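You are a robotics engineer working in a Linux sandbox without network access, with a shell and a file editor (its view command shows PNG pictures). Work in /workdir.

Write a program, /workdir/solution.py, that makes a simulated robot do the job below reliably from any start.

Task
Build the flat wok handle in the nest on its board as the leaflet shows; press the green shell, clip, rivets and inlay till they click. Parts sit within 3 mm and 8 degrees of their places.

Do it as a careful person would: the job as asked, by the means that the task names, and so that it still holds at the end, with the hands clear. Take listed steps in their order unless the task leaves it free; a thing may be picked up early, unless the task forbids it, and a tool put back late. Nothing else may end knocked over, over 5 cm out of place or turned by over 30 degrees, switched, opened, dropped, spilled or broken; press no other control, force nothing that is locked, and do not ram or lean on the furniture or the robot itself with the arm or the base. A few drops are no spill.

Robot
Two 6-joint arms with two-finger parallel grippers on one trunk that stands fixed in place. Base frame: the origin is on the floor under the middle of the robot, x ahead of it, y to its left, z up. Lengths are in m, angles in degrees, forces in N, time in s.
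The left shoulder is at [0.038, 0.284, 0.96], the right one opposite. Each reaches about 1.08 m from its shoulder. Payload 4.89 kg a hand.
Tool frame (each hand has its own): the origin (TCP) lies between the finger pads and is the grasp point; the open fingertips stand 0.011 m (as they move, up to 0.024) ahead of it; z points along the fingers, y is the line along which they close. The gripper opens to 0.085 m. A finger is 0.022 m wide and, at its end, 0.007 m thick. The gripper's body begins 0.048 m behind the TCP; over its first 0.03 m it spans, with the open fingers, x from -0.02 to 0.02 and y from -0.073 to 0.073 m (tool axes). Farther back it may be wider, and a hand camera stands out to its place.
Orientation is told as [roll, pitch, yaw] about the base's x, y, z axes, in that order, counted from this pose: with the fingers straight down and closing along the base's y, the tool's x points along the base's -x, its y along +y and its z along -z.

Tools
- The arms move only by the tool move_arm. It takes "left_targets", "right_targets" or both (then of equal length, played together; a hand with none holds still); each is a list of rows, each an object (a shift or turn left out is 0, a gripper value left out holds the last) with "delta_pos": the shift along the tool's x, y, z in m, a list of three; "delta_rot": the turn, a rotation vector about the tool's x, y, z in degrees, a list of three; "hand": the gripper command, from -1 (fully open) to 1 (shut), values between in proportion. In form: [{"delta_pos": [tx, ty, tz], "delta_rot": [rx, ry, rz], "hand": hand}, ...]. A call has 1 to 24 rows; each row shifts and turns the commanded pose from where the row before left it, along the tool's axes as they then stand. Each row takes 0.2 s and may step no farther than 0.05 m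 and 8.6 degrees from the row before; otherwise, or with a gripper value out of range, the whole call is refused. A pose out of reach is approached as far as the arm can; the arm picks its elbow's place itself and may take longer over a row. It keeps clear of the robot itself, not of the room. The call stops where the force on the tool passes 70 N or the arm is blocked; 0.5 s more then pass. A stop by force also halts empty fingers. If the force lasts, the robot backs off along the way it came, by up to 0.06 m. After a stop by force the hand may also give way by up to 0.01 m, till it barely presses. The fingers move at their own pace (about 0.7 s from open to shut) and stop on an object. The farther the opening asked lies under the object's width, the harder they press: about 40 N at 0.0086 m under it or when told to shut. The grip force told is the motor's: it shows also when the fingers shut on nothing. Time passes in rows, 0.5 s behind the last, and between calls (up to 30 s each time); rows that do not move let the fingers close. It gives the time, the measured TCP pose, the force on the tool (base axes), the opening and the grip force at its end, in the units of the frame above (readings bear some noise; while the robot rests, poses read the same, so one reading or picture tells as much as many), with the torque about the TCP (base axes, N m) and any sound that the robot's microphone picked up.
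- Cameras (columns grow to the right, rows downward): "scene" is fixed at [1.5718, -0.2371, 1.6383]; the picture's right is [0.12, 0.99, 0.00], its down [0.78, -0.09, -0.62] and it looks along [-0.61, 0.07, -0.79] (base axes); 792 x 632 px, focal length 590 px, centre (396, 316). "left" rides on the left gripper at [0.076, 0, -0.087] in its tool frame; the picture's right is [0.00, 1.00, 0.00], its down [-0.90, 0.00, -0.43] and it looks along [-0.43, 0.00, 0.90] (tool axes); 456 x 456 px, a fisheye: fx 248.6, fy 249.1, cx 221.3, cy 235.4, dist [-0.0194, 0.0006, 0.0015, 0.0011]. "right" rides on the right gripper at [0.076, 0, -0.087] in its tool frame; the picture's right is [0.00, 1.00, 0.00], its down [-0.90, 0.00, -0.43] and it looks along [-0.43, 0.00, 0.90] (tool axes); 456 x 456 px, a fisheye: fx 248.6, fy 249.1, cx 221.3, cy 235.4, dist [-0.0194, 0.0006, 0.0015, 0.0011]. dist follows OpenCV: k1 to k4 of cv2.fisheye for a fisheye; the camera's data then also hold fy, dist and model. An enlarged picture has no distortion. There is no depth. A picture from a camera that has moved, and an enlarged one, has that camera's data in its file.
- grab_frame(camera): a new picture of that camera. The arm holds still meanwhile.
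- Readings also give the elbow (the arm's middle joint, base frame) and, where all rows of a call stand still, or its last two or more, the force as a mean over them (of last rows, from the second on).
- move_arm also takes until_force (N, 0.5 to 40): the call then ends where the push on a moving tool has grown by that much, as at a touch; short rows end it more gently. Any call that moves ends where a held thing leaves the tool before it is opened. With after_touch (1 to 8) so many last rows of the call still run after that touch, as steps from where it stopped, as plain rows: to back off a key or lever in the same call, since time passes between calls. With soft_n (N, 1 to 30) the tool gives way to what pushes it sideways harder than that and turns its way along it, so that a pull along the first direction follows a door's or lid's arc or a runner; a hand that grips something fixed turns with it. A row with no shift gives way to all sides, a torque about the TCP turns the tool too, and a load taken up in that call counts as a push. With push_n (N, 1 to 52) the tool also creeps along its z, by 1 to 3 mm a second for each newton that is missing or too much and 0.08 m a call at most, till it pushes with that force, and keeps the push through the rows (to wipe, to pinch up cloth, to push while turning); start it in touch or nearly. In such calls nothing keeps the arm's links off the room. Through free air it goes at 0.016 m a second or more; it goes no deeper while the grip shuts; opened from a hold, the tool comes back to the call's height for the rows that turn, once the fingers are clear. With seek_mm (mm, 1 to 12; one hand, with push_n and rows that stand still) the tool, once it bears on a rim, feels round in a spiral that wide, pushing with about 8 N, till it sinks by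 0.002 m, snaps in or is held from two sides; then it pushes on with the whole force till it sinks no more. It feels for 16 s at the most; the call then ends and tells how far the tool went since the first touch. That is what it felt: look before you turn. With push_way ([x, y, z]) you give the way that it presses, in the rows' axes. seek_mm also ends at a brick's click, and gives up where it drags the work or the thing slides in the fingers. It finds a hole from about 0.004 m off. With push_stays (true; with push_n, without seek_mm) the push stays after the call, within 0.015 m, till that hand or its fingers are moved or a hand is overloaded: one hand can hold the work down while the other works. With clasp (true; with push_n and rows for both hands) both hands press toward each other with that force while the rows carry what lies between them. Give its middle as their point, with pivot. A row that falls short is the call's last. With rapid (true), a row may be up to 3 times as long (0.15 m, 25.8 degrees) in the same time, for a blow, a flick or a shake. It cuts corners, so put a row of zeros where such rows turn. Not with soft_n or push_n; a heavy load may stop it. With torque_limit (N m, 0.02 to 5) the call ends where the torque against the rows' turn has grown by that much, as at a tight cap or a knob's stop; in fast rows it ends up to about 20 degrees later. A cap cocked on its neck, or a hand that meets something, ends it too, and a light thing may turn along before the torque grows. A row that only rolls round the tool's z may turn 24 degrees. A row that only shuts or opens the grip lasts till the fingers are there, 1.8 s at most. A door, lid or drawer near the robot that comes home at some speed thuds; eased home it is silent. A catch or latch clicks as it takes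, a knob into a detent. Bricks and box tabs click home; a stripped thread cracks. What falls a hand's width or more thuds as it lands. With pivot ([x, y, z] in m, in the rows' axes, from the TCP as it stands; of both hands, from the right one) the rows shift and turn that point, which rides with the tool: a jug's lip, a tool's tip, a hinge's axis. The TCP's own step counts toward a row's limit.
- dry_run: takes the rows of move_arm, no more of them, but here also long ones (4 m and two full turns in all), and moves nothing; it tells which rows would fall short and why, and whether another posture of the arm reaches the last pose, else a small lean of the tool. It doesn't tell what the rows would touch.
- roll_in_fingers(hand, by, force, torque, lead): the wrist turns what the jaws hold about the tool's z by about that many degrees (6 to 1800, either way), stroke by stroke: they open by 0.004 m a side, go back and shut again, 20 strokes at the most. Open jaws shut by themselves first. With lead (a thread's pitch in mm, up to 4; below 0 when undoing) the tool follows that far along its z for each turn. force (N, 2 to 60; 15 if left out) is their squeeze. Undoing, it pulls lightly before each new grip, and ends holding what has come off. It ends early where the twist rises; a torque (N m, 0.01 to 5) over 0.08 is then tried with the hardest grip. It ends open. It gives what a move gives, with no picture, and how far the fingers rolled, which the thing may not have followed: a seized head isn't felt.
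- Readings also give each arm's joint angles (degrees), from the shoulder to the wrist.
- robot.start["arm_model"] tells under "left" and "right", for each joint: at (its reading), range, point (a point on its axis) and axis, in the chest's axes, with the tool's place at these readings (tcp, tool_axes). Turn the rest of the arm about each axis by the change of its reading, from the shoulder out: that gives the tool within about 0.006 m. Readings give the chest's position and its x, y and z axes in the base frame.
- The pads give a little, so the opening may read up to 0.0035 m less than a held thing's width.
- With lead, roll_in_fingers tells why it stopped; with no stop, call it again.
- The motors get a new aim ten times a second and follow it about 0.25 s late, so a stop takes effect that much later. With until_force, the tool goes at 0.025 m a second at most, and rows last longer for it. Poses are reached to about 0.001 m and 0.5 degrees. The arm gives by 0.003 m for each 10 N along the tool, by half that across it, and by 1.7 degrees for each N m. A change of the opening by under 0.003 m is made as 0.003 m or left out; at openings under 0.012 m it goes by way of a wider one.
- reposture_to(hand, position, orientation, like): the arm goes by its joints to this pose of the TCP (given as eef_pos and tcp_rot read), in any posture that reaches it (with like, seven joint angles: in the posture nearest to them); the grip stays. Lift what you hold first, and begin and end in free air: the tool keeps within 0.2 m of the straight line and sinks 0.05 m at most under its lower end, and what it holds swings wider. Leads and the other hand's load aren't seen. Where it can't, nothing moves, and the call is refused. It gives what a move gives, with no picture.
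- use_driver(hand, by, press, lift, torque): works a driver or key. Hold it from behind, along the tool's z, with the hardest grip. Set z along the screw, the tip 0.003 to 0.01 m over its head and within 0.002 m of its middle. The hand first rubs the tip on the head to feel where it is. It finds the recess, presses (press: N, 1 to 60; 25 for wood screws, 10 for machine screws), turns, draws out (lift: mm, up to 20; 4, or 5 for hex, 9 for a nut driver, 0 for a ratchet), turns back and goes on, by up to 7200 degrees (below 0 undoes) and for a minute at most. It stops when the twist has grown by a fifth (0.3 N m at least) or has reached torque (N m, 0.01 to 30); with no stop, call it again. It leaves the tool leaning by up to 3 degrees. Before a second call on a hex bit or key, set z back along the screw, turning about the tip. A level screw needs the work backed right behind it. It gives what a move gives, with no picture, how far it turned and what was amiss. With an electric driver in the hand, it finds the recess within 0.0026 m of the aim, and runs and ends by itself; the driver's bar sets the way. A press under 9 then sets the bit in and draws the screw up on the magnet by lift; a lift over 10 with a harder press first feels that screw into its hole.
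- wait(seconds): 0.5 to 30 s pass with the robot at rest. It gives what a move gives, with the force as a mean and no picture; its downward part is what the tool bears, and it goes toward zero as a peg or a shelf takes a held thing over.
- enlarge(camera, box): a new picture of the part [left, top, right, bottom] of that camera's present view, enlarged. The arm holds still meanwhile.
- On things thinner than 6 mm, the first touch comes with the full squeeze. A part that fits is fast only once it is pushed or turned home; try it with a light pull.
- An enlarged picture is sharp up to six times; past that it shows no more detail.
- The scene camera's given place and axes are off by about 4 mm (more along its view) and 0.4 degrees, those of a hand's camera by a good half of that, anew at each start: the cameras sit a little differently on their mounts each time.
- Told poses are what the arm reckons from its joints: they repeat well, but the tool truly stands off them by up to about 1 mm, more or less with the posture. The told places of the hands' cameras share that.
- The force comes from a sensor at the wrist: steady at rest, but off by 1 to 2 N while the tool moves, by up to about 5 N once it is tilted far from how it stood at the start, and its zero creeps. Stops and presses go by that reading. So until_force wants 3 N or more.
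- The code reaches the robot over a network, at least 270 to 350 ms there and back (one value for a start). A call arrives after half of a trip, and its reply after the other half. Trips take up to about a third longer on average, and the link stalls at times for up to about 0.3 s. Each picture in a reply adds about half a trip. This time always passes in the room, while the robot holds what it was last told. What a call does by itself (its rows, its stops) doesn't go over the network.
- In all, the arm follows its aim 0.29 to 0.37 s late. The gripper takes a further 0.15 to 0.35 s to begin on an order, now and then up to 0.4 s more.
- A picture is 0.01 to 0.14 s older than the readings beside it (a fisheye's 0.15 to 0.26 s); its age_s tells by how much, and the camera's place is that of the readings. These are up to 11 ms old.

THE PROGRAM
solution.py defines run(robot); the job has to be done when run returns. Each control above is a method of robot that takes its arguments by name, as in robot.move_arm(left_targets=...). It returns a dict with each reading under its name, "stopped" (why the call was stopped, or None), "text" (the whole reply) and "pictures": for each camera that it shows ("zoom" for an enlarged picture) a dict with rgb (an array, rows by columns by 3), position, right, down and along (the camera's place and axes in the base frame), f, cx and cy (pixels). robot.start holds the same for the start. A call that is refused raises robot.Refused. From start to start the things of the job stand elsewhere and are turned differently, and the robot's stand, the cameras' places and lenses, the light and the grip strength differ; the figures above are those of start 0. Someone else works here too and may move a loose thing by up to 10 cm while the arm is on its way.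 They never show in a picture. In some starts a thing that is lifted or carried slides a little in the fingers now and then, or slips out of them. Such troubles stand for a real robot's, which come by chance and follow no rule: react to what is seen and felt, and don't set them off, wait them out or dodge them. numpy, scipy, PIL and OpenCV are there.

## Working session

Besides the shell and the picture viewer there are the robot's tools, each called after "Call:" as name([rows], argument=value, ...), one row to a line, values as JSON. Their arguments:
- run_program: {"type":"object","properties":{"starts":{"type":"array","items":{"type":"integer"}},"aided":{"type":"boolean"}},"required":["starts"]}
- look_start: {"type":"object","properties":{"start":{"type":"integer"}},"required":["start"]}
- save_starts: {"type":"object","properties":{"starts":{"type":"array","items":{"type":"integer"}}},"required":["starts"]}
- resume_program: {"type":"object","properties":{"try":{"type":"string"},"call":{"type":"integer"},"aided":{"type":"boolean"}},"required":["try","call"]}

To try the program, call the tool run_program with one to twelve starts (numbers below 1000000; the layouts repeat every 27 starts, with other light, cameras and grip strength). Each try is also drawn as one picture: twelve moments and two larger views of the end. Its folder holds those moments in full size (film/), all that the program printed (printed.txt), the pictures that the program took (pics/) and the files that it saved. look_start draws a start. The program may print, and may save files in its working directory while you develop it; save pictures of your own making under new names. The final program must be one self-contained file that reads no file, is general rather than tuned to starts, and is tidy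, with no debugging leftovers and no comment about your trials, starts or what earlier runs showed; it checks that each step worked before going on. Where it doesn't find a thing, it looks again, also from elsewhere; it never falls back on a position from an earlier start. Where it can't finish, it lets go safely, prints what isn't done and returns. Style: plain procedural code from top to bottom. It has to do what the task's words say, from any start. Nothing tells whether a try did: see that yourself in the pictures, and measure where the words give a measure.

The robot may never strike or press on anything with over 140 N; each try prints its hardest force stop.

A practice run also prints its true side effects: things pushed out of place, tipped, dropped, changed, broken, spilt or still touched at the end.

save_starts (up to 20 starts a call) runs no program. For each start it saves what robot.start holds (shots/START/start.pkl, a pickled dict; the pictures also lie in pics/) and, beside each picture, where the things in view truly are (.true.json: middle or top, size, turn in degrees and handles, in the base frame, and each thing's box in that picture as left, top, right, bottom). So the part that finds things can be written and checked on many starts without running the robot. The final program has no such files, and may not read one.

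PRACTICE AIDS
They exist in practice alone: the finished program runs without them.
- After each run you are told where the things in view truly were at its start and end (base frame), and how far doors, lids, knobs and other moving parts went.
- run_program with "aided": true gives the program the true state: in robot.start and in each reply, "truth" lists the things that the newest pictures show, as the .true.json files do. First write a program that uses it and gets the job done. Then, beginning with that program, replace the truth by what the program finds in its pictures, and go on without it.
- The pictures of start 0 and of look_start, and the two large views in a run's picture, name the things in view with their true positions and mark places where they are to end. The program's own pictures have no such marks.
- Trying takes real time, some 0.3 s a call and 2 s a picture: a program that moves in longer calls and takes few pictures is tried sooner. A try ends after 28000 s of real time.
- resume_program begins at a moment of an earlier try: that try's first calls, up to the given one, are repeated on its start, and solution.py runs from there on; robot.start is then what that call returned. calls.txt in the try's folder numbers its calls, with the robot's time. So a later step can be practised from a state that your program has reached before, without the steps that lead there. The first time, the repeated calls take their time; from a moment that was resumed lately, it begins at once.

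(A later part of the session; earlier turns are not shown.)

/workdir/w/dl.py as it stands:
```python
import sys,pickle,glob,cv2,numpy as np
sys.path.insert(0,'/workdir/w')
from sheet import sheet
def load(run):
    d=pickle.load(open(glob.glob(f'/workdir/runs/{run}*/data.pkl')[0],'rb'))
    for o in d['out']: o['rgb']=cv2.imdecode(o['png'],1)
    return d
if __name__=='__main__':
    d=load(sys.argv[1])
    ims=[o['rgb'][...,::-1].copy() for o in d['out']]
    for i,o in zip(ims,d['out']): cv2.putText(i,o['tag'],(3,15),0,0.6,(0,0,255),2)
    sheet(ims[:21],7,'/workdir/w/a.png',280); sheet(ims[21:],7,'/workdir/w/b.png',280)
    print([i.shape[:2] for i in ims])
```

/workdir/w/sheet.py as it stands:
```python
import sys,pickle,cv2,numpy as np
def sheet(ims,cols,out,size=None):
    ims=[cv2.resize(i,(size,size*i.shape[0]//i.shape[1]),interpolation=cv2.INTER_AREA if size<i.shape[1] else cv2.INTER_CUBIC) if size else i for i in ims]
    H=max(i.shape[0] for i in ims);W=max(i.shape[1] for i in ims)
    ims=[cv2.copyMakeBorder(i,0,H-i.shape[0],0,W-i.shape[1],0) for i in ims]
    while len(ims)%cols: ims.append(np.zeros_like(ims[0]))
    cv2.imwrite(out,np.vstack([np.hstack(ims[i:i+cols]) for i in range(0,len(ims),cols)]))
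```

```bash
cd /workdir; cat src/d_arm.py
```

```text
# ---------------------------------------------------------------- the arms: reach and clearance

SIDE = {'left': -1, 'right': 1}
UPPER_ARM, FOREARM, WRIST_OFFSET, WRIST_LINK, HAND_LENGTH = 425, 392, 133, 100, 242
DOWN = np.diag([-1.0, 1, -1, 1])
FULLY_OPEN = 85.0


def solve_arm(hand, T):
    """The arm's posture at the tool poses T: its angles, a cost (infinite out of reach) and the middles of its links."""
    s, x, z = SIDE[hand], T[..., :3, 0], T[..., :3, 2]
    shoulder = STATE['shoulder'][hand]
    wrist = T[..., :3, 3] - HAND_LENGTH * z - shoulder
    radius = np.maximum(np.hypot(wrist[..., 0], wrist[..., 1]), 2 * WRIST_OFFSET)
    heading = np.arctan2(wrist[..., 1], wrist[..., 0]) - s * np.arcsin(WRIST_OFFSET / radius)
    ahead = np.stack([np.cos(heading), np.sin(heading), 0 * heading], -1)
    across = np.cross(Z, ahead)
    link = unit(np.cross(z, across))
    end = wrist - WRIST_LINK * link
    out, up = dot(end, ahead), end[..., 2]
    stretch = np.hypot(out, up)
    elbow = np.arccos(np.clip((stretch ** 2 - UPPER_ARM ** 2 - FOREARM ** 2) / (2 * UPPER_ARM * FOREARM), -1, 1))
    lift = np.arctan2(out, up) - np.arctan2(FOREARM * np.sin(elbow), UPPER_ARM + FOREARM * np.cos(elbow))
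    pitch = np.arctan2(-link[..., 2], dot(link, ahead))
    bend = np.arcsin(np.clip(dot(z, across), -1, 1))
    roll = np.arctan2(dot(np.cross(x, link), z), -dot(link, x))
    angles = np.degrees(np.stack([heading, pitch, bend, roll], -1))
    size, fold = np.abs(angles), np.degrees(lift + elbow - pitch)
    fine = (stretch < 808) & (stretch > 300) & (size[..., 2] < 66) & (size[..., 3] < 170) & (fold > 20) & (fold < 262)
    cost = (np.maximum(stretch - 765, 0) / 35) ** 2 + (np.maximum(size[..., 2] - 40, 0) / 25) ** 2
    cost = cost + (np.maximum(size[..., 3] - 140, 0) / 35) ** 2
    corner = end - s * WRIST_OFFSET * across
    knee = UPPER_ARM * (np.sin(lift)[..., None] * ahead + np.cos(lift)[..., None] * Z)
    links = [wrist, (wrist + end) / 2, end, (end + corner) / 2] + [corner + k * (knee - corner) for k in (0, .15, .3, .5)]
    return {'angles': angles, 'cost': np.where(fine, cost, np.inf), 'links': np.stack(links, -2) + shoulder}


def tool_axes(heading, pitch, bend, roll):
    return turn(Z, heading) @ turn(Y, pitch) @ turn(X, bend) @ DOWN @ turn(Z, roll)


def tip_ahead(opening):
    """How far the fingertips stand ahead of the TCP."""
    return np.sqrt(57.15 ** 2 - (opening / 2 - 4.9) ** 2) - 31.8


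def finger_solids(opening):
    h, tip = opening / 2, tip_ahead(opening)
    return [v * [1, s, 1] for s in (1, -1)
            for v in (box(-11, 11, h, h + 6.5, tip - 37.5, tip), box(-7.5, 7.5, h + 6.5, h + 13, tip - 45, tip - 6.5))]


def pad_model(opening):
    h, tip = opening / 2 + 0.2, tip_ahead(opening)
    pad = np.array([[x, y, z] for z, x in rounded(tip - 37.4, tip, 10.95, 0, 4.7, 3) for y in (h, h + 6.7)])
    seam = np.array([[10.95, h + 1.55, tip - 37.2], [10.95, h + 1.55, tip - 3]])
    links = [box(-7.5, 7.5, h + 6.7, h + 13, tip - 45, tip - 6.5), box(-8, 8, h + 3, h + 16, tip - 70, tip - 38)]
    sides = np.array([[1, 1, 1], [1, -1, 1]])
    return make_model('neutral', [(pad * s, 0) for s in sides], [(seam * s, X) for s in sides], 1.5,
                      [link * s for link in links for s in sides])


def palm_solids(opening):
    h, tip = opening / 2, tip_ahead(opening)
    outline = [(15, h, tip - 38), (15, h + 12, tip - 35), (15, h + 33, tip - 42), (19.5, 64 + h / 4, -60),
               (19.5, 64 + h / 4, -92), (19.5, 0, -92)]
    linkage = np.array([[s * x, y, z] for x, y, z in outline for s in (1, -1)])
    return [linkage, linkage * [1, -1, 1], box(-15, 15, -25, 25, -100, -48)]


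def surface_points(vertices, spacing):
    """Points spread over the surface of a convex solid."""
    points = []
    for a, b, c in vertices[ConvexHull(vertices).simplices]:
        n = int(np.ceil(max(np.linalg.norm([b - a, c - a, c - b], axis=1)) / spacing))
        i, j = np.triu_indices(n + 1)
        points.append(a + np.outer(i, b - a) / n + np.outer(n - j, c - a) / n)
    points = np.vstack([vertices] + points)
    first = np.unique(np.round(points / (0.8 * spacing)), axis=0, return_index=True)[1]
    return np.vstack([vertices, points[first]])


WRIST_POINTS = np.vstack([surface_points(v, 14) for v in (
    lathe(0, 0, [(39, -100), (41, -290)]), box(-58, -30, -16, 16, -120, -82), box(39, 99, -17, 17, -125, -83))])
BALL = 58 * unit(np.array([[x, y, z] for x in (-1, 0, 1) for y in (-1, 0, 1) for z in (-1, 0, 1) if x or y or z]))
HAND_POINTS = {}


def hand_points(opening):
    """Points on the fingers, and on the rest of the hand, in the tool's frame."""
    key = round(opening)
    if key not in HAND_POINTS:
        HAND_POINTS[key] = (np.vstack([surface_points(v, 2.5) for v in finger_solids(key)]),
                            np.vstack([surface_points(v, 8) for v in palm_solids(key)] + [WRIST_POINTS]))
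    return HAND_POINTS[key]


MAP_CORNER, MAP_SIZE = np.array([-700, -400]), np.array([1400, 1000])


def raise_map(heights, vertices):
    planes = planes_of(vertices)
    x0, y0 = np.clip(np.floor(vertices[:, :2].min(0) - MAP_CORNER), 0, MAP_SIZE).astype(int)
    x1, y1 = np.clip(np.ceil(vertices[:, :2].max(0) - MAP_CORNER) + 1, 0, MAP_SIZE).astype(int)
    x, y = np.arange(x0, x1)[:, None] + MAP_CORNER[0], np.arange(y0, y1) + MAP_CORNER[1]
    top, bottom = np.full((x1 - x0, y1 - y0), 1e4), np.full((x1 - x0, y1 - y0), -1e4)
    for a, b, c, d in planes:
        level = -(a * x + b * y + d) / (c if abs(c) > 1e-6 else 1e-6)
        top, bottom = (np.minimum(top, level), bottom) if c > -1e-6 else (top, np.maximum(bottom, level))
    np.maximum(heights[x0:x1, y0:y1], np.where(top >= bottom, top, -1e4), out=heights[x0:x1, y0:y1], casting='unsafe')


def height_map(solids, under=None):
    heights = np.full(MAP_SIZE, -500, np.float32) if under is None else under.copy()
    for vertices in solids:
        raise_map(heights, vertices)
    return heights


GROUND_MAP = height_map(GROUND)
FIXED_MAP = height_map(CLUTTER, GROUND_MAP)


def solids_at(kind, T):
    return [apply(T, v) for v in MODELS[kind]['solids']]


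def survey_map(poses):
    """Heights over the board with the parts at these poses: as they are, widened a little, and widened much."""
    to_board = inv(STATE['board'])
    exact = height_map([v for name, T in poses.items() for v in solids_at(kind_of(name), to_board @ T)], FIXED_MAP)
    near, wide = (cv2.dilate(exact, cv2.getStructuringElement(cv2.MORPH_ELLIPSE, (n, n))) for n in (3, 17))
    return {'exact': exact, 'near': near, 'wide': wide}


def kind_of(name):
    return name.split()[0]


def heights_above(heights, points):
    """How high points of the base frame lie over a height map."""
    local = apply(inv(STATE['board']), points)
    cell = np.clip(np.round(local[..., :2] - MAP_CORNER).astype(int), 0, MAP_SIZE - 1)
    return local[..., 2] - heights[cell[..., 0], cell[..., 1]]


def body_clearance(hand, T, opening, maps):
    arm = (solve_arm(hand, T)['links'][:, None] + BALL).reshape(-1, 3)
    return min(heights_above(maps['wide'], apply(T, hand_points(opening)[1])).min(),
               heights_above(maps['wide'], arm).min() - 10)


def clearance(hand, T, maps):
    """The least height of the hand, its load and the arm over all that is known, with room to the sides."""
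    if STATE['board'] is None:
        return T[2, 3] - HIGH_ABOVE_BENCH
    opening = STATE['opening'][hand]
    points = hand_points(opening)[0]
    if STATE['load'] is not None and STATE['load']['hand'] == hand:
        points = np.vstack([points, apply(STATE['load']['pose'], MODELS[STATE['load']['kind']]['edges'][:, :3])])
    return min(heights_above(maps['wide'], apply(T, points)).min(), body_clearance(hand, T, opening, maps))


# ---------------------------------------------------------------- moving

BENCH_HEIGHT, HIGH_ABOVE_BENCH = 759, 960


class Trouble(Exception):
    """A step did not work as planned."""


def begin(robot):
    start = robot.start
    chest = frame(*start['chest axes'], 1000 * np.array(start['chest position']))
    STATE.update(robot=robot, reading=start, board=None, load=None, poses={}, clicks=0, busy=None, calibrated=set())
    STATE['shoulder'] = {hand: apply(chest, 1000 * np.array(start['arm_model'][hand]['point'][0])) for hand in SIDE}
    STATE['aim'] = {hand: tool_pose(hand) for hand in SIDE}
    STATE['opening'] = {hand: FULLY_OPEN for hand in SIDE}
    MOUNT.update({camera: np.eye(4) for camera in MOUNT})
    WOOD.clear()


def tool_pose(hand):
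    T = shift(*1000 * np.array(STATE['reading'][hand + '_eef_pos']))
    T[:3, :3] = Rotation.from_euler('xyz', STATE['reading'][hand + '_tcp_rot'], degrees=True).as_matrix()
    return T @ DOWN


def jaw_gap(hand):
    return 1000 * STATE['reading'][hand + '_width']


def wrist_force(hand):
    return np.array(STATE['reading'][hand + '_wrist_force'])


def send(hand, rows, **options):
    reply = STATE['robot'].move_arm(**{hand + '_targets': rows}, **options)
    STATE['reading'] = reply
    return reply


def follow(hand, poses, step=40, **options):
    """Moves the tool through the poses in rows of at most step mm; says whether it went all the way."""
    rows, here = [], STATE['aim'][hand]
    for goal in poses:
        move = to_twist(inv(here) @ goal)
        count = int(max(1, np.ceil(np.linalg.norm(move[:3]) / step), np.ceil(np.degrees(np.linalg.norm(move[3:])) / 8.4)))
        part = from_twist(move / count)
        for _ in range(count):
            rows.append({'delta_pos': (part[:3, 3] / 1000).tolist(), 'delta_rot': np.degrees(move[3:] / count).tolist()})
            part[:3, 3] = part[:3, :3].T @ part[:3, 3]
        here = goal
    for first in range(0, len(rows), 24):
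        if send(hand, rows[first:first + 24], **options)['stopped']:
            STATE['aim'][hand] = tool_pose(hand)
            return False
    STATE['aim'][hand] = here
    return True


def set_opening(hand, opening):
    if abs(opening - STATE['opening'][hand]) > 0.5:
        send(hand, [{'hand': float(np.clip(1 - 2 * opening / FULLY_OPEN, -1, 1))}])
        STATE['opening'][hand] = opening


def upper_hull(values):
    """The lowest arch over a row of values."""
    n = len(values)
    corners = [0]
    while corners[-1] < n - 1:
        i = corners[-1]
        corners.append(i + 1 + int(np.argmax((values[i + 1:] - values[i]) / np.arange(1, n - i))))
    return np.interp(np.arange(n), corners, values[corners])


def plan_path(hand, start, goal, maps, pull, step):
    """Poses from start to goal that arch over what is in the way, drawn toward the shoulder by pull; or None."""
    a, b = solve_arm(hand, start)['angles'], solve_arm(hand, goal)['angles']
    swing = Rotation.from_matrix(np.array([tool_axes(*(a + t * (b - a)))[:3, :3] for t in np.linspace(0, 1, 9)]))
    degrees = np.degrees((swing[:-1].inv() * swing[1:]).magnitude().sum())
    count = int(max(2, np.ceil((np.linalg.norm(goal[:3, 3] - start[:3, 3]) + 2 * pull) / step), np.ceil(degrees / 7.8)))
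    path = []
    for t in np.linspace(0, 1, 3 * count + 1):
        T = tool_axes(*(a + t * (b - a)))
        T[:3, 3] = start[:3, 3] + t * (goal[:3, 3] - start[:3, 3])
        T[:3, 3] += pull * np.sin(np.pi * t) * unit((STATE['shoulder'][hand] - T[:3, 3]) * [1, 1, 0])
        path.append(T)
    path = np.array(path)
    path[:, 2, 3] = upper_hull(path[:, 2, 3] + [max(0, 12 - clearance(hand, T, maps)) for T in path])
    path = path[::3]
    if not np.isfinite(solve_arm(hand, path[1:-1])['cost']).all():
        return None
    return ([path[0]] if path[0, 2, 3] > start[2, 3] + 1 else []) + list(path[1:-1]) + \
        ([path[-1]] if path[-1, 2, 3] > goal[2, 3] + 1 else []) + [goal]


def travel(hand, goal):
    """Takes the hand to a pose in free air, with the other hand out of the way."""
    if STATE['busy'] not in (None, hand):
        park(STATE['busy'])
    STATE['busy'] = hand
    maps = None if STATE['board'] is None else survey_map(STATE['poses'])
    step = 45 if STATE['load'] is None else 30
    for pull in (0, 30, 70, 130, 200):
        path = plan_path(hand, STATE['aim'][hand], goal, maps, pull, step)
        if path is not None:
            break
    else:
        raise Trouble('no free way for the %s hand' % hand)
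    if not follow(hand, path, 49):
        raise Trouble('the %s hand was stopped on its way' % hand)


def park(hand):
    STATE['busy'] = hand
    travel(hand, shift(420, -480 * SIDE[hand], 1090) @ DOWN)
    STATE['busy'] = None


# ---------------------------------------------------------------- taking pictures

CAMERA = frame(Y, [-0.9023, 0, -0.4311], [-0.4311, 0, 0.9023], [76, 0, -87])
VIEW_AXES = np.array([turn(Z, azimuth) @ turn(Y, lean) @ turn(Z, yaw - azimuth) @ DOWN for yaw in range(0, 360, 15)
                      for lean in (0, 15, 30, 45) for azimuth in range(0, 360, 30 if lean else 360)])


def take_view(hand, points, margin=0):
    """An enlarged picture from the hand's camera that holds these points and margin mm round them."""
    lens = STATE['robot'].start['pictures'][hand]
    points = (np.reshape(points, (-1, 1, 3)) + margin / 58 * BALL).reshape(-1, 3)
    q = apply(inv(tool_pose(hand) @ CAMERA @ MOUNT[hand]), points)
    angle = np.arctan2(np.hypot(q[:, 0], q[:, 1]), q[:, 2])
    angle *= 1 + sum(k * angle ** (2 * i + 2) for i, k in enumerate(lens['dist']))
    pixels = unit(q[:, :2]) * angle[:, None] * [lens['f'], lens['fy']] + [lens['cx'], lens['cy']]
    size = np.array(lens['rgb'].shape[1::-1])
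    low, high = np.clip(pixels.min(0), 40, size - 40), np.clip(pixels.max(0), 40, size - 40)
    half = np.maximum((high - low) / 2, 36)
    corners = np.r_[(low + high) / 2 - half, (low + high) / 2 + half]
    view = make_view(STATE['robot'].enlarge(camera=hand, box=corners.tolist())['pictures']['zoom'], hand)
    tool = view['told'] @ inv(CAMERA)
    gap = jaw_gap(hand)
    view['screens'] = [planes_of(apply(tool, v)) - [0, 0, 0, 0.8] for v in finger_solids(gap) + palm_solids(gap)]
    return view


def viewpoint(hand, target, toward, distance, facing=None, rays=(-5, 8, 20)):
    """The handiest tool pose whose camera sees the target from about that way and distance, and its cost."""
    aims = unit(np.array([[-np.tan(np.radians(b)), side, 1] for b in rays for side in (-0.3, 0, 0.3)]))
    T = np.repeat(VIEW_AXES, len(aims), axis=0)
    aims = np.tile(aims, (len(VIEW_AXES), 1))
    T[:, :3, 3] = target - np.einsum('nij,nj->ni', T[:, :3, :3], CAMERA[:3, 3] + distance * aims)
    arm = solve_arm(hand, T)
    ray = np.einsum('nij,nj->ni', T[:, :3, :3], aims)
    cost = arm['cost'] + (angle_between(-ray, toward) / 8) ** 2 + (angle_between(T[:, :3, 2], -Z) / 45) ** 2
    cost += 2 * aims[:, 1] ** 2
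    if facing is None:
        cost += np.abs(arm['angles'] - solve_arm(hand, STATE['aim'][hand])['angles']).max(1) / 50
        cost += (arm['angles'][:, 3] / 150) ** 2
    else:
        cost += (angle_between(T[:, :3, 1] * [1, 1, 0], np.cross(Z, facing)) / 20) ** 2
    maps = None if STATE['board'] is None else survey_map(STATE['poses'])
    for i in np.argsort(cost)[:400]:
        if np.isfinite(cost[i]) and clearance(hand, T[i], maps) > 15:
            return T[i], cost[i]
    return None, np.inf


def look_from(hand, target, toward, distance, **options):
    """Brings the camera to where it sees the target from about that way (board's axes), farther off if need be."""
    toward = toward if STATE['board'] is None else STATE['board'][:3, :3] @ toward
    best, least = None, np.inf
    for farther in (1, 1.4, 2):
        T, cost = viewpoint(hand, target, toward, distance * farther, **options)
        if cost + 4 * (farther - 1) < least:
            best, least = T, cost + 4 * (farther - 1)
        if least < 5:
            break
    if best is None:
        raise Trouble('the %s camera finds no place to look from' % hand)
    travel(hand, best)
```

```bash
cd /workdir; cat src/e_board.py src/f_find.py; cat w/env.py; cat w/collect.py
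```

```text
# ---------------------------------------------------------------- finding the board and calibrating the cameras

def top_view(view, plane, low, high, pitch):
    """The view laid flat on a plane's z = 0 between two corners: colours (rows go with x), and where they are known."""
    x, y = np.meshgrid(np.arange(low[0], high[0], pitch), np.arange(low[1], high[1], pitch), indexing='ij')
    pixels = project(view, apply(plane, np.stack([x, y, 0 * x], -1)))
    return sample(cv2.GaussianBlur(view['rgb'], (0, 0), 0.7), pixels), in_picture(view, pixels)


def peaks(score, count, apart):
    """The highest cells of a score map, at least so many cells apart."""
    score, found = score.copy(), []
    for _ in range(count):
        i, j = np.unravel_index(np.argmax(score), score.shape)
        if score[i, j] == -np.inf:
            break
        found.append((i, j))
        score[max(i - apart, 0):i + apart + 1, max(j - apart, 0):j + apart + 1] = -np.inf
    return found


def shell_guesses(view):
    """Poses of the lower shell, likeliest first: a long black bar with light wood all round."""
    low, pitch = np.array([400, -500]), 5
    rgb, known = top_view(view, shift(0, 0, BENCH_HEIGHT + 6), low, (1150, 450), pitch)
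    bright, wood = np.log(rgb.max(2) + 15), np.log(rgb[..., 0] + 15)
    tint = bright - np.log(rgb.min(2) + 15)
    dark = np.where(known, bright + tint, 6).astype(np.float32)
    u, v = pitch * (np.indices((45, 45)) - 22)
    scores = []
    for yaw in np.radians(np.arange(0, 180, 5)):
        along, across = u * np.cos(yaw) + v * np.sin(yaw), v * np.cos(yaw) - u * np.sin(yaw)
        areas = [(np.abs(along) < 78) & (np.abs(across) < 14)]
        areas += [(np.abs(along) < 78) & (np.abs(across - 29 * s) < 6) for s in (1, -1)]
        areas += [(np.abs(along - 96 * s) < 7) & (np.abs(across) < 16) for s in (1, -1)]
        means = [cv2.filter2D(image, -1, np.float32(area / area.sum())) for image, area in zip([dark] + 4 * [wood], areas)]
        scores.append((np.min(means[1:], axis=0) + np.mean(means[1:], axis=0)) / 2 - means[0])
    scores, guesses = np.array(scores), []
    for i, j in peaks(scores.max(0), 3, 12):
        if scores[:, i, j].max() > 0.2:
            T = shift(*(low + pitch * np.array([i, j])), BENCH_HEIGHT) @ turn(Z, 5 * np.argmax(scores[:, i, j]))
            guesses.append(T)
    return guesses


def learn_wood(view):
    """Notes what the board's wood looks like to this camera."""
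    pixels = project(view, apply(STATE['board'], np.mgrid[-245:246:5, -105:106:5, :1].reshape(3, -1).T))
    colours = sample(view['rgb'], pixels[None, in_picture(view, pixels)])[0]
    WOOD[view['camera']] = np.log(np.median(colours, axis=0) + 12)
    view.update(likeness={}, maps={})


def adjust_mount(hand, T, views, pads):
    """Fits the camera's place on its hand to views of the finger pads and of the lower shell (near pose T).

    Each view of the shell may be off a little on its own, as the arm truly stands off its reckoned pose.
    Gives the shell's pose and the least support among the views.
    """
    model, count = MODELS['lower'], len(views)
    MOUNT[hand] = np.eye(4)
    tools = [view['told'] @ inv(CAMERA) for view, _ in pads]
    (view, fingers), tool = pads[0], tools[0]
    seen = settle(fingers, tool, [view], (6, 6, 10, 0.2, 0.2, 0.2), view['told'], tries=20)[0]
    MOUNT[hand] = inv(view['told']) @ tool @ inv(seen) @ view['told']
    T = settle(model, T, views, (7, 7, 4, 0.1, 0.1, 2))[0]
    alone = [settle(model, T, [view], (2.5, 2.5, 1.5, 0.3, 0.3, 0.7), tries=4)[0] for view in views]
    own = np.array([to_twist(inv(view['told']) @ T @ inv(pose) @ view['told']) for view, pose in zip(views, alone)])
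    spread = np.r_[50, 50, 0.5, 0.001, 0.001, 1, 2, 2, 3, [0.004] * 3, ([0.35] * 3 + [0.0008] * 3) * count]
    for reach in (1, 1, 0.7, 0.7, 0.5, 0.5):
        A, scores = np.diag(1 / spread ** 2), []
        b = -A @ np.r_[0, 0, T[2, 3] - BENCH_HEIGHT, T[2, 1], -T[2, 0], 0, to_twist(MOUNT[hand]), own.ravel()]
        sights = [(model, T, dict(view, told=view['told'] @ from_twist(t))) for view, t in zip(views, own)]
        for i, sight in enumerate(sights + [(fingers, tool, view) for (view, fingers), tool in zip(pads, tools)]):
            misfit, weight, by_pose, by_camera, full = edge_equations(*sight, reach)
            J = np.zeros((len(misfit), len(spread)))
            J[:, 6:12] = by_camera
            if i < count:
                J[:, :6], J[:, 12 + 6 * i:18 + 6 * i] = by_pose, by_camera
            A += J.T * weight @ J / reach
            b += J.T * weight @ misfit / reach
            scores.append(weight.sum() / (full.sum() + 3))
        step = np.linalg.solve(A, b)
        T, MOUNT[hand] = T @ from_twist(step[:6]), MOUNT[hand] @ from_twist(step[6:12])
        own += step[12:].reshape(-1, 6)
    return T, scores


# ---------------------------------------------------------------- finding the loose parts

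# How each kind can lie: the turn that lays it so, and the span of headings that look different.
USUAL_RESTS = {'inlay': [(turn(X, 0), 180)], 'green': [(turn(X, 0), 360)], 'white': [(turn(X, 0), 180)],
               'balance': [(turn(X, 0), 180)], 'tang': [(turn(X, 0), 360)], 'clip': [(turn(Y, 90), 360), (turn(X, 0), 180)],
               'liner': [(turn(X, 0), 1), (turn(Y, 90), 360)],
               'rivet': [(turn(Y, 94), 360), (turn(Y, 67), 360), (turn(Y, 180), 1)]}
OTHER_RESTS = {'inlay': [(turn(X, 180), 180), (turn(X, 90), 180)],
               'green': [(turn(X, a), 360) for a in (180, 90, -90)],
               'white': [(turn(X, 90), 180), (turn(Y, 90), 180)], 'balance': [(turn(X, 90), 180), (turn(Y, 90), 180)],
               'tang': [(turn(Y, -20) @ turn(X, 180), 360), (turn(Y, -90), 360), (turn(X, 46), 360), (turn(X, -46), 360)],
               'clip': [(turn(X, 180), 180), (turn(X, 90), 360)], 'liner': [], 'rivet': []}
ROUND = ('liner', 'rivet')
MIDDLE = {kind: (model['vertices'].min(0) + model['vertices'].max(0)) / 2 for kind, model in MODELS.items()}
RADIUS = {kind: np.linalg.norm(model['vertices'] - MIDDLE[kind], axis=1).max() for kind, model in MODELS.items()}


def middle_of(kind, T):
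    return apply(T, MIDDLE[kind])


def on_board(points):
    return apply(inv(STATE['board']), points)


def turned_about(point, axis, degrees):
    return shift(*point) @ turn(axis, degrees) @ shift(*-point)


def lowered_to(kind, T, level):
    """T, raised or lowered till the part's lowest point is at that height over the board."""
    return shift(0, 0, level - on_board(apply(T, MODELS[kind]['vertices']))[:, 2].min()) @ T


def dropped(kind, T):
    """T, raised or lowered till the part touches the board or the bench."""
    return shift(0, 0, -heights_above(GROUND_MAP, apply(T, MODELS[kind]['edges'][:, :3])).min()) @ T


def levelled(kind, T):
    """T, turned about the part's middle into the nearest way in which it can lie on a level top."""
    up = T[2, :3]
    ups = np.array([rest[2, :3] for rest, _ in USUAL_RESTS[kind] + OTHER_RESTS[kind]])
    if kind in ROUND:
        ups = np.c_[np.outer(np.hypot(ups[:, 0], ups[:, 1]), unit(up[:2])), ups[:, 2]]
    elif kind in ('white', 'balance', 'clip'):
        ups = np.vstack([ups, ups * [-1, -1, 1]])
    now = T[:3, :3] @ ups[np.argmax(ups @ up)]
    return turned_about(middle_of(kind, T), np.cross(now, Z), angle_between(now, Z))  @ T


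def examine(kind, T, views, off, twist, doubt=0.5):
    """The pose of a part that lies within about off mm and twist degrees of T, and the support for it."""
    model, flat, middle = MODELS[kind], levelled(kind, T), on_board(middle_of(kind, T))
    beyond = np.abs(middle[:2]) - BOARD_HALF
    levels = (0, beyond.max() < off + 2), (-BOARD_THICKNESS, beyond.max() > -off)
    starts = [lowered_to(kind, flat, level) for level, possible in levels if possible]
    if dropped(kind, flat)[2, 3] > starts[0][2, 3] + 1 and kind == 'inlay':
        starts.append(dropped(kind, flat))
    fits = [settle(model, start, views, (off, off, 0.3, 0.3, 0.3, twist)) for start in starts]
    best, score = max(fits, key=lambda result: result[1])
    rim = -off < beyond.max() < RADIUS[kind] + off
    if rim or score < doubt:
        outward = STATE['board'][:3, :2] @ (np.sign(middle[:2]) * (beyond == beyond.max()))
        starts = [T] + [dropped(kind, turned_about(middle_of(kind, T), np.cross(Z, outward), tilt) @ flat)
                              for tilt in (15, 30) if rim]
        for start in starts:
            pose, tilted = settle(model, start, views, (off, off, 3, 7, 7, twist), tries=5)
            sunk = abs(dropped(kind, pose)[2, 3] - pose[2, 3])
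            if tilted - 0.04 - 0.02 * max(sunk - 2, 0) > score:
                best, score = pose, tilted - 0.04
    return best, score


def free_spots(name, low, high):
    """A grid of places on the board and bench (board frame) where no other part is known to be."""
    x, y = np.meshgrid(np.arange(max(low[0], -310), min(high[0], 280), 3),
                       np.arange(max(low[1], -146), min(high[1], 175), 3), indexing='ij')
    spots = np.stack([x, y, np.where((np.abs(x) < BOARD_HALF[0]) & (np.abs(y) < BOARD_HALF[1]), 0, -BOARD_THICKNESS)], -1)
    others = height_map([v for other, T in STATE['poses'].items() if other != name
                         for v in solids_at(kind_of(other), inv(STATE['board']) @ T)])
    return spots, heights_above(others, apply(STATE['board'], spots)) > 0


def proposals(name, views, low, high, rests, count):
    """The poses between two corners (board frame) where the views look most like the part."""
    kind = kind_of(name)
    model, (grid, free) = MODELS[kind], free_spots(name, low, high)
    spots = apply(STATE['board'], grid[free])
    sights, coloured = [], np.zeros(len(spots), bool)
    for view in views:
        pixels, eye = project(view, spots + 8 * Z), camera_pose(view)[:3, 3]
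        inside = np.flatnonzero(in_picture(view, pixels, 0))
        inside = inside[~hidden(spots[inside], eye, view['screens'])]
        if len(inside):
            size = int((13 if kind == 'clip' else 6) * view['f'] / np.linalg.norm(spots[inside].mean(0) - eye))
            patches = cv2.dilate(cv2.GaussianBlur(likeness(view, model['colour']), (0, 0), 1), np.ones((2 * size + 1,) * 2, np.uint8))
            coloured[inside] |= sample(patches, pixels[inside, None])[:, 0] > 0.4
            sights.append((view, inside))
    sights = [(view, inside[coloured[inside]]) for view, inside in sights if coloured[inside].any()]
    best, turns, lies = np.full(len(spots), -np.inf), np.zeros(len(spots), int), []
    for rest, span in rests:
        for heading in np.arange(0, span, min(300 / RADIUS[kind], 20)):
            lies.append(lowered_to(kind, STATE['board'] @ turn(Z, heading) @ rest @ shift(*-MIDDLE[kind]), 0))
            lies[-1][:3, 3] -= STATE['board'][:3, 3]
            sums = np.zeros((2, len(spots)))
            for view, inside in sights:
                centre = spots[inside].mean(0)
                sums[:, inside] += sweep(model, shift(*centre) @ lies[-1], view, spots[inside] - centre, 1.8, 40)
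            scores = np.where(coloured, sums[0] / (sums[1] + 2 * RADIUS[kind]), -np.inf)
            turns[scores > best], best = len(lies) - 1, np.maximum(best, scores)
    table, index = np.full(free.shape, -np.inf), np.zeros(free.shape, int)
    table[free], index[free] = best, np.arange(len(spots))
    cells = peaks(table, count, 4) if len(spots) else []
    return [shift(*spots[index[cell]]) @ lies[turns[index[cell]]] for cell in cells if table[cell] > 0.75 * table.max()]


def views_of(kind, T, views):
    return [view for view in views if in_picture(view, project(view, apply(T, MODELS[kind]['vertices']))).mean() > 0.3]


def search(name, views, low=(-999, -999), high=(999, 999), rests=USUAL_RESTS):
    """The likeliest pose of the part in the views between two corners (board frame), and the support for it."""
    kind = kind_of(name)
    fits = [examine(kind, T, views_of(kind, T, views), 3, 10, 0.3) for T in proposals(name, views, low, high, rests[kind], 3)]
    return max(fits, key=lambda result: result[1], default=(None, 0)) + (fits,)
import os; os.environ['OMP_NUM_THREADS']='1'; os.environ['OPENBLAS_NUM_THREADS']='1'
import sys,glob,pickle,time
sys.path.insert(0,'/workdir/w')
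from dl import load
from sheet import sheet
for _f in sorted(glob.glob('/workdir/src/[a-z]_*.py')): exec(compile(open(_f).read(),_f,'exec'))
cv2.setNumThreads(1)
np.set_printoptions(precision=2,suppress=True,linewidth=200)
RUNS=[r.split('/')[3] for r in sorted(glob.glob('/workdir/runs/0[01]*_start*/data.pkl'))]
class R0: start=pickle.load(open('/workdir/shots/0/start.pkl','rb'))
def views(d,tag,hand=None):
    out=[]
    for o in d['out']:
        if o['tag'].startswith(tag) and hand in(None,o['hand']):
            v=make_view(dict(o['pic'],rgb=o['rgb']),o['hand']); v['screens']=o['screens']; v['o']=o; out.append(v)
    return out
def overlay(v,items,scale=2,col=(255,0,0)):
    im=cv2.resize(np.clip(v['rgb'],0,255).astype(np.uint8)[...,::-1].copy(),None,fx=scale,fy=scale,interpolation=cv2.INTER_CUBIC)
    for m,T in items:
        m=MODELS[m] if isinstance(m,str) else m
        for p in draw_edges(m,T,v)['pixels']:
            q=(p+0.5)*scale-0.5; cv2.circle(im,(int(round(q[0])),int(round(q[1]))),1 if scale>1.5 else 0,col[::-1],-1)
    return im
def yaw(T): return np.degrees(np.arctan2(T[1,0],T[0,0]))

import pickle, time
def run(robot):
    begin(robot)
    log=[]; out=[]
    t0=time.time()
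    real=robot.enlarge
    global follow, make_view
    f0=follow
    def follow(hand,poses,step=40,**o):
        t=time.time(); c=STATE['reading']['clock']; r=f0(hand,poses,step,**o); log.append((hand,STATE['aim'][hand].copy(),tool_pose(hand),time.time()-t,STATE['reading']['clock']-c,r)); return r
    m0=make_view
    def make_view(p,c):
        v=m0(p,c); v['pic']={k:x for k,x in p.items() if k!='rgb'}; v['u8']=p['rgb']; return v
    T={}
    def snap(hand,tag,pts,margin=0):
        t=time.time(); v=take_view(hand,pts,margin)
        out.append({'tag':tag,'hand':hand,'pic':v['pic'],'png':cv2.imencode('.png',v['u8'])[1],'gap':jaw_gap(hand),'screens':v['screens'],'dt':time.time()-t})
    park('left')
    travel('right',shift(790,-110,1170)@DOWN)
    snap('right','over',[[550,-350,760],[550,200,760],[1050,-350,760],[1050,200,760]])
    truth=robot.wait(seconds=0.5)['truth']+robot.start['truth']
    def get(n): return [t for t in truth if t['name']==n and 'centre' in t]
    inl=get('red grip inlay')[0]['centre']
    B=shift(inl[0]*1000,inl[1]*1000,759)@turn(Z,-45)@shift(175,70,0)
    STATE['board']=B; L=B@NEST; STATE['poses']={'lower':L}
    corners=apply(L,box(-85,85,-20,20,0,14))
    for hand in('right','left'):
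        for toward,face in (((-0.1,-0.2,1),(0,1,0)),((-0.8,0,1),(1,0,0)),((0,-1.0,1),(0,1,0)),((0.5,-0.3,1),(-1,0.2,0)),((-0.5,0.3,1),(0.7,-0.7,0))):
            look_from(hand,L[:3,3],np.array(toward),210,facing=B[:3,:3]@face)
            snap(hand,'cal',corners,6)
        look_from(hand,apply(B,[-20,0,0]),np.array([-0.2,-0.5,1]),200,rays=(35,))
        for g in(85,30):
            set_opening(hand,g); snap(hand,'fingers',apply(tool_pose(hand),np.vstack(finger_solids(g)[::2])),4)
        set_opening(hand,85)
        if hand=='right':
            for k,toward in enumerate(((-0.45,-0.25,1),(0.3,-0.3,1))):
                look_from(hand,apply(B,[0,0,0]),np.array(toward),430,rays=(0,8),facing=B[:3,1])
                for x in(-195,0,195):
                    for y in(-72,78):
                        snap(hand,'survey%d'%k,apply(B,box(x-102,x+102,y-82,y+82,0,0)))
    names={'bracket tang':45,'white heat block':30,'balance block':30,'brass hole liner':15,'steel neck clip':26,'black push rivet':12,'green upper shell':88}
    tr=[]
    for t in truth:
        if t['name'] in names and 'centre' in t and not any(t['name']==u['name'] and (t['name']!='black push rivet' or np.linalg.norm(np.subtract(t['centre'],u['centre']))<0.02) for u in tr): tr.append(t)
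    tr.sort(key=lambda t:-t['centre'][1])
    for t in tr:
        p=np.array(t['centre'])*1000
        hand='left' if p[1]>50 else 'right'
        for toward in((-0.45,-0.35,1),(0.45,-0.35,1)):
            look_from(hand,p,np.array(toward),190)
            snap(hand,t['name'],p,names[t['name']]+12)
            out[-1]['truth']=t
    pickle.dump({'out':out,'log':log,'B':B,'truth':tr,'end':robot.wait(seconds=0.5)['truth']},open('data.pkl','wb'))
    print('real',time.time()-t0,'pics',len(out),sum(o['dt'] for o in out),'moves',len(log),sum(l[3] for l in log),sum(l[4] for l in log))
```

View /workdir/start0/pics/000_scene.png

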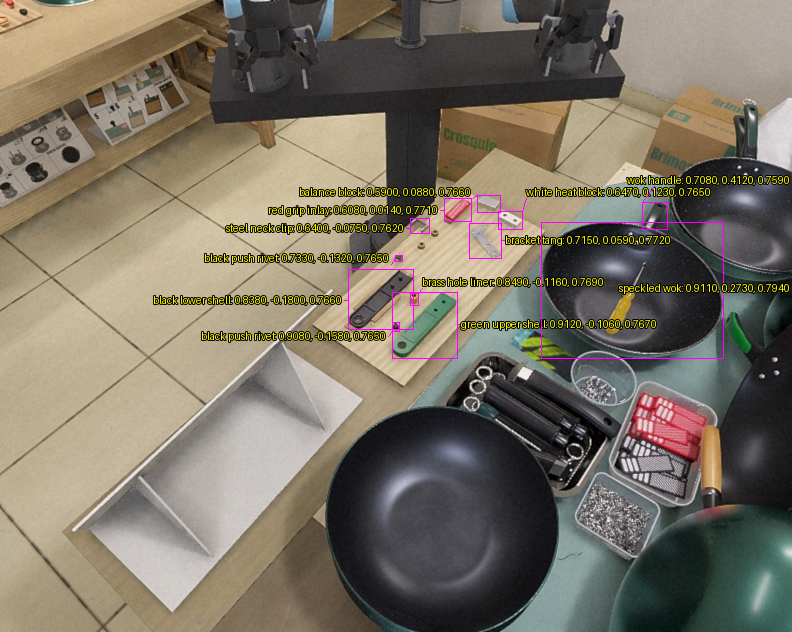

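```bash
cd /workdir; ls w runs; cat w/t4.py; cat w/t1.py; cat shots/0/pics/000_scene.true.json | head -c 5000; cat runs/010_start29/printed.txt
```

```text
runs:
003_start3
004_start4
005_start4
006_start12
007_start12
008_start9
009_start27
009_start28
009_start38
009_start43
009_start47
009_start52
010_start29
010_start31
010_start32
010_start33
010_start34
010_start35
010_start37
010_start40
010_start42
010_start45
010_start49
010_start51

w:
a.png
b.png
ba.py
ba12.pkl
ba2.py
ba3.py
c.png
cal.pkl
cal2.pkl
collect.py
dl.py
env.py
g.py
lib0.py
m0.png
m18.png
m27.png
m9.png
mont.py
ortho.py
pm.py
poses.pkl
sheet.py
t1.py
t2.py
t3.py
t4.py
t5.py
tr.py
truth.txt
exec(open('/workdir/w/env.py').read())
import multiprocessing as mp
cal=pickle.load(open('/workdir/w/cal.pkl','rb'))
N={'bracket tang':'tang','white heat block':'white','balance block':'balance','brass hole liner':'liner','steel neck clip':'clip','black push rivet':'rivet','green upper shell':'green'}
def setup(r):
    d=load(r); begin(R0)
    for h in SIDE: MOUNT[h],L,WOOD[h]=cal[r][h]
    L=cal[r]['right'][1]; STATE['board']=shift(L[0,3],L[1,3],759)@turn(Z,yaw(L))@inv(NEST); STATE['poses']={'lower':L}
    return d
def work(r):
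    d=setup(r); vs=views(d,'survey'); s=r[4:]; t0=time.time()
    for name in('inlay','green','liner','rivet 1','rivet 2','white','tang','balance','clip'):
        k=kind_of(name); t=time.time()
        T,sc,fits=search(name,vs)
        if T is None: s+=f' | {name} NONE'; continue
        STATE['poses'][name]=T
        tr=[x for x in d['truth'] if N[x['name']]==k]; m=middle_of(k,T)
        other=max([f[1] for f in fits if np.linalg.norm(middle_of(k,f[0])-m)>12]+[0])
        e=min([np.linalg.norm(m-1000*np.array(x['centre'])) for x in tr]+[99*bool(tr)])
        s+=f" | {name[:2]} {sc:.2f}/{other:.2f} {e:.1f}{'!!' if e>4 else ''}"
    print(s,round(time.time()-t0),flush=True); return STATE['poses']
if __name__=='__main__':
    with mp.Pool(2) as p: res=dict(zip(RUNS,p.map(work,RUNS,1)))
    pickle.dump(res,open('/workdir/w/poses.pkl','wb'))
exec(open('/workdir/w/env.py').read())
import multiprocessing as mp
cal2=pickle.load(open('/workdir/w/cal2.pkl','rb'))
def work(r):
    d=load(r); begin(R0); L=d['B']@NEST
    t=time.time(); v=views(d,'over'); g=shell_guesses(v[0]) if r!=RUNS[0] else [L]; t1=time.time()-t
    res=[settle(MODELS['lower'],g[0]@turn(Z,a),v,(7,7,0.5,0.1,0.1,4)) for a in(0,180)]
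    T,sc=max(res,key=lambda x:x[1]); 
    if r==RUNS[0]: T=L
    s=f"{r[4:]} {(inv(L)@T)[:3,3]} {yaw(T):.1f} {np.array([x[1] for x in res])} {t1:.1f} {time.time()-t:.1f}"
    c={}; STATE['board']=T@inv(NEST)
    for hand in('right','left'):
        vs=views(d,'cal',hand); learn_wood(vs[0]); fv=views(d,'fingers',hand)
        for f in fv: f['screens']=[]
        t=time.time()
        T2,scs=adjust_mount(hand,T,[vs[i] for i in(0,1,3)],[(fv[0],pad_model(85.2))])
        m=to_twist(inv(cal2[r][hand][0])@MOUNT[hand]); c[hand]=(MOUNT[hand].copy(),T2,WOOD[hand])
        s+=f"\n    {hand[0]} {(inv(L)@T2)[:3,3]} {yaw(T2):.2f} {m[:3]} {np.degrees(m[3:])} {np.array(scs)} {time.time()-t:.1f}"
    print(s,flush=True); return c
with mp.Pool(2) as p: cal=dict(zip(RUNS,p.map(work,RUNS)))
pickle.dump(cal,open('/workdir/w/cal.pkl','wb'))
{"time_s": 0.0, "things": [{"name": "bracket tang", "centre": [0.715, 0.059, 0.772], "size": [0.073, 0.047, 0.027], "yaw": 22.0, "tilt": 0, "foot_top_z": [0.759, 0.786], "box": [469, 223, 501, 258]}, {"name": "white heat block", "centre": [0.647, 0.123, 0.765], "size": [0.048, 0.023, 0.012], "yaw": -137.0, "tilt": 0, "foot_top_z": [0.759, 0.771], "box": [498, 211, 522, 229]}, {"name": "balance block", "centre": [0.59, 0.088, 0.766], "size": [0.044, 0.027, 0.014], "yaw": -129.0, "tilt": 0, "foot_top_z": [0.759, 0.773], "box": [477, 195, 500, 212]}, {"name": "brass hole liner", "centre": [0.849, -0.116, 0.769], "size": [0.015, 0.015, 0.02], "yaw": 98.0, "tilt": 0, "foot_top_z": [0.759, 0.778], "box": [410, 293, 418, 305]}, {"name": "green upper shell", "centre": [0.912, -0.106, 0.767], "size": [0.166, 0.036, 0.016], "yaw": -45.0, "tilt": 0, "foot_top_z": [0.759, 0.775], "box": [392, 292, 457, 358]}, {"name": "steel neck clip", "centre": [0.64, -0.075, 0.762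], "size": [0.01, 0.041, 0.022], "yaw": -102.0, "tilt": 76, "foot_top_z": [0.75, 0.774], "box": [410, 218, 429, 233]}, {"name": "black push rivet", "centre": [0.733, -0.132, 0.765], "size": [0.012, 0.012, 0.015], "yaw": 77.0, "tilt": 94, "foot_top_z": [0.758, 0.772], "box": [395, 255, 402, 261]}, {"name": "black push rivet", "centre": [0.908, -0.158, 0.765], "size": [0.012, 0.012, 0.015], "yaw": 0.0, "tilt": 94, "foot_top_z": [0.758, 0.772], "box": [392, 322, 399, 331]}, {"name": "red grip inlay", "centre": [0.608, 0.014, 0.771], "size": [0.07, 0.024, 0.006], "yaw": -45.0, "tilt": 0, "foot_top_z": [0.768, 0.774], "box": [444, 198, 471, 221]}, {"name": "wok handle", "centre": [0.708, 0.412, 0.759], "size": [0.189, 0.047, 0.061], "yaw": -39.0, "tilt": 13, "foot_top_z": [0.708, 0.81], "handles": [[0.7, 0.418, 0.774]], "box": [642, 202, 667, 229]}, {"name": "black lower shell", "centre": [0.838, -0.18, 0.766], "size": [0.166, 0.036, 0.014], "yaw": -45.0, "tilt": 0, "foot_top_z": [0.759, 0.773], "box": [348, 269, 413, 329]}, {"name": "speckled wok", "centre": [0.911, 0.273, 0.794], "size": [0.318, 0.318, 0.088], "yaw": -29.0, "tilt": 0, "foot_top_z": [0.75, 0.838], "box": [541, 222, 723, 358]}]}real 187.06416606903076 pics 43 78.20334792137146 moves 34 94.80085182189941 128.20000000000002
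```

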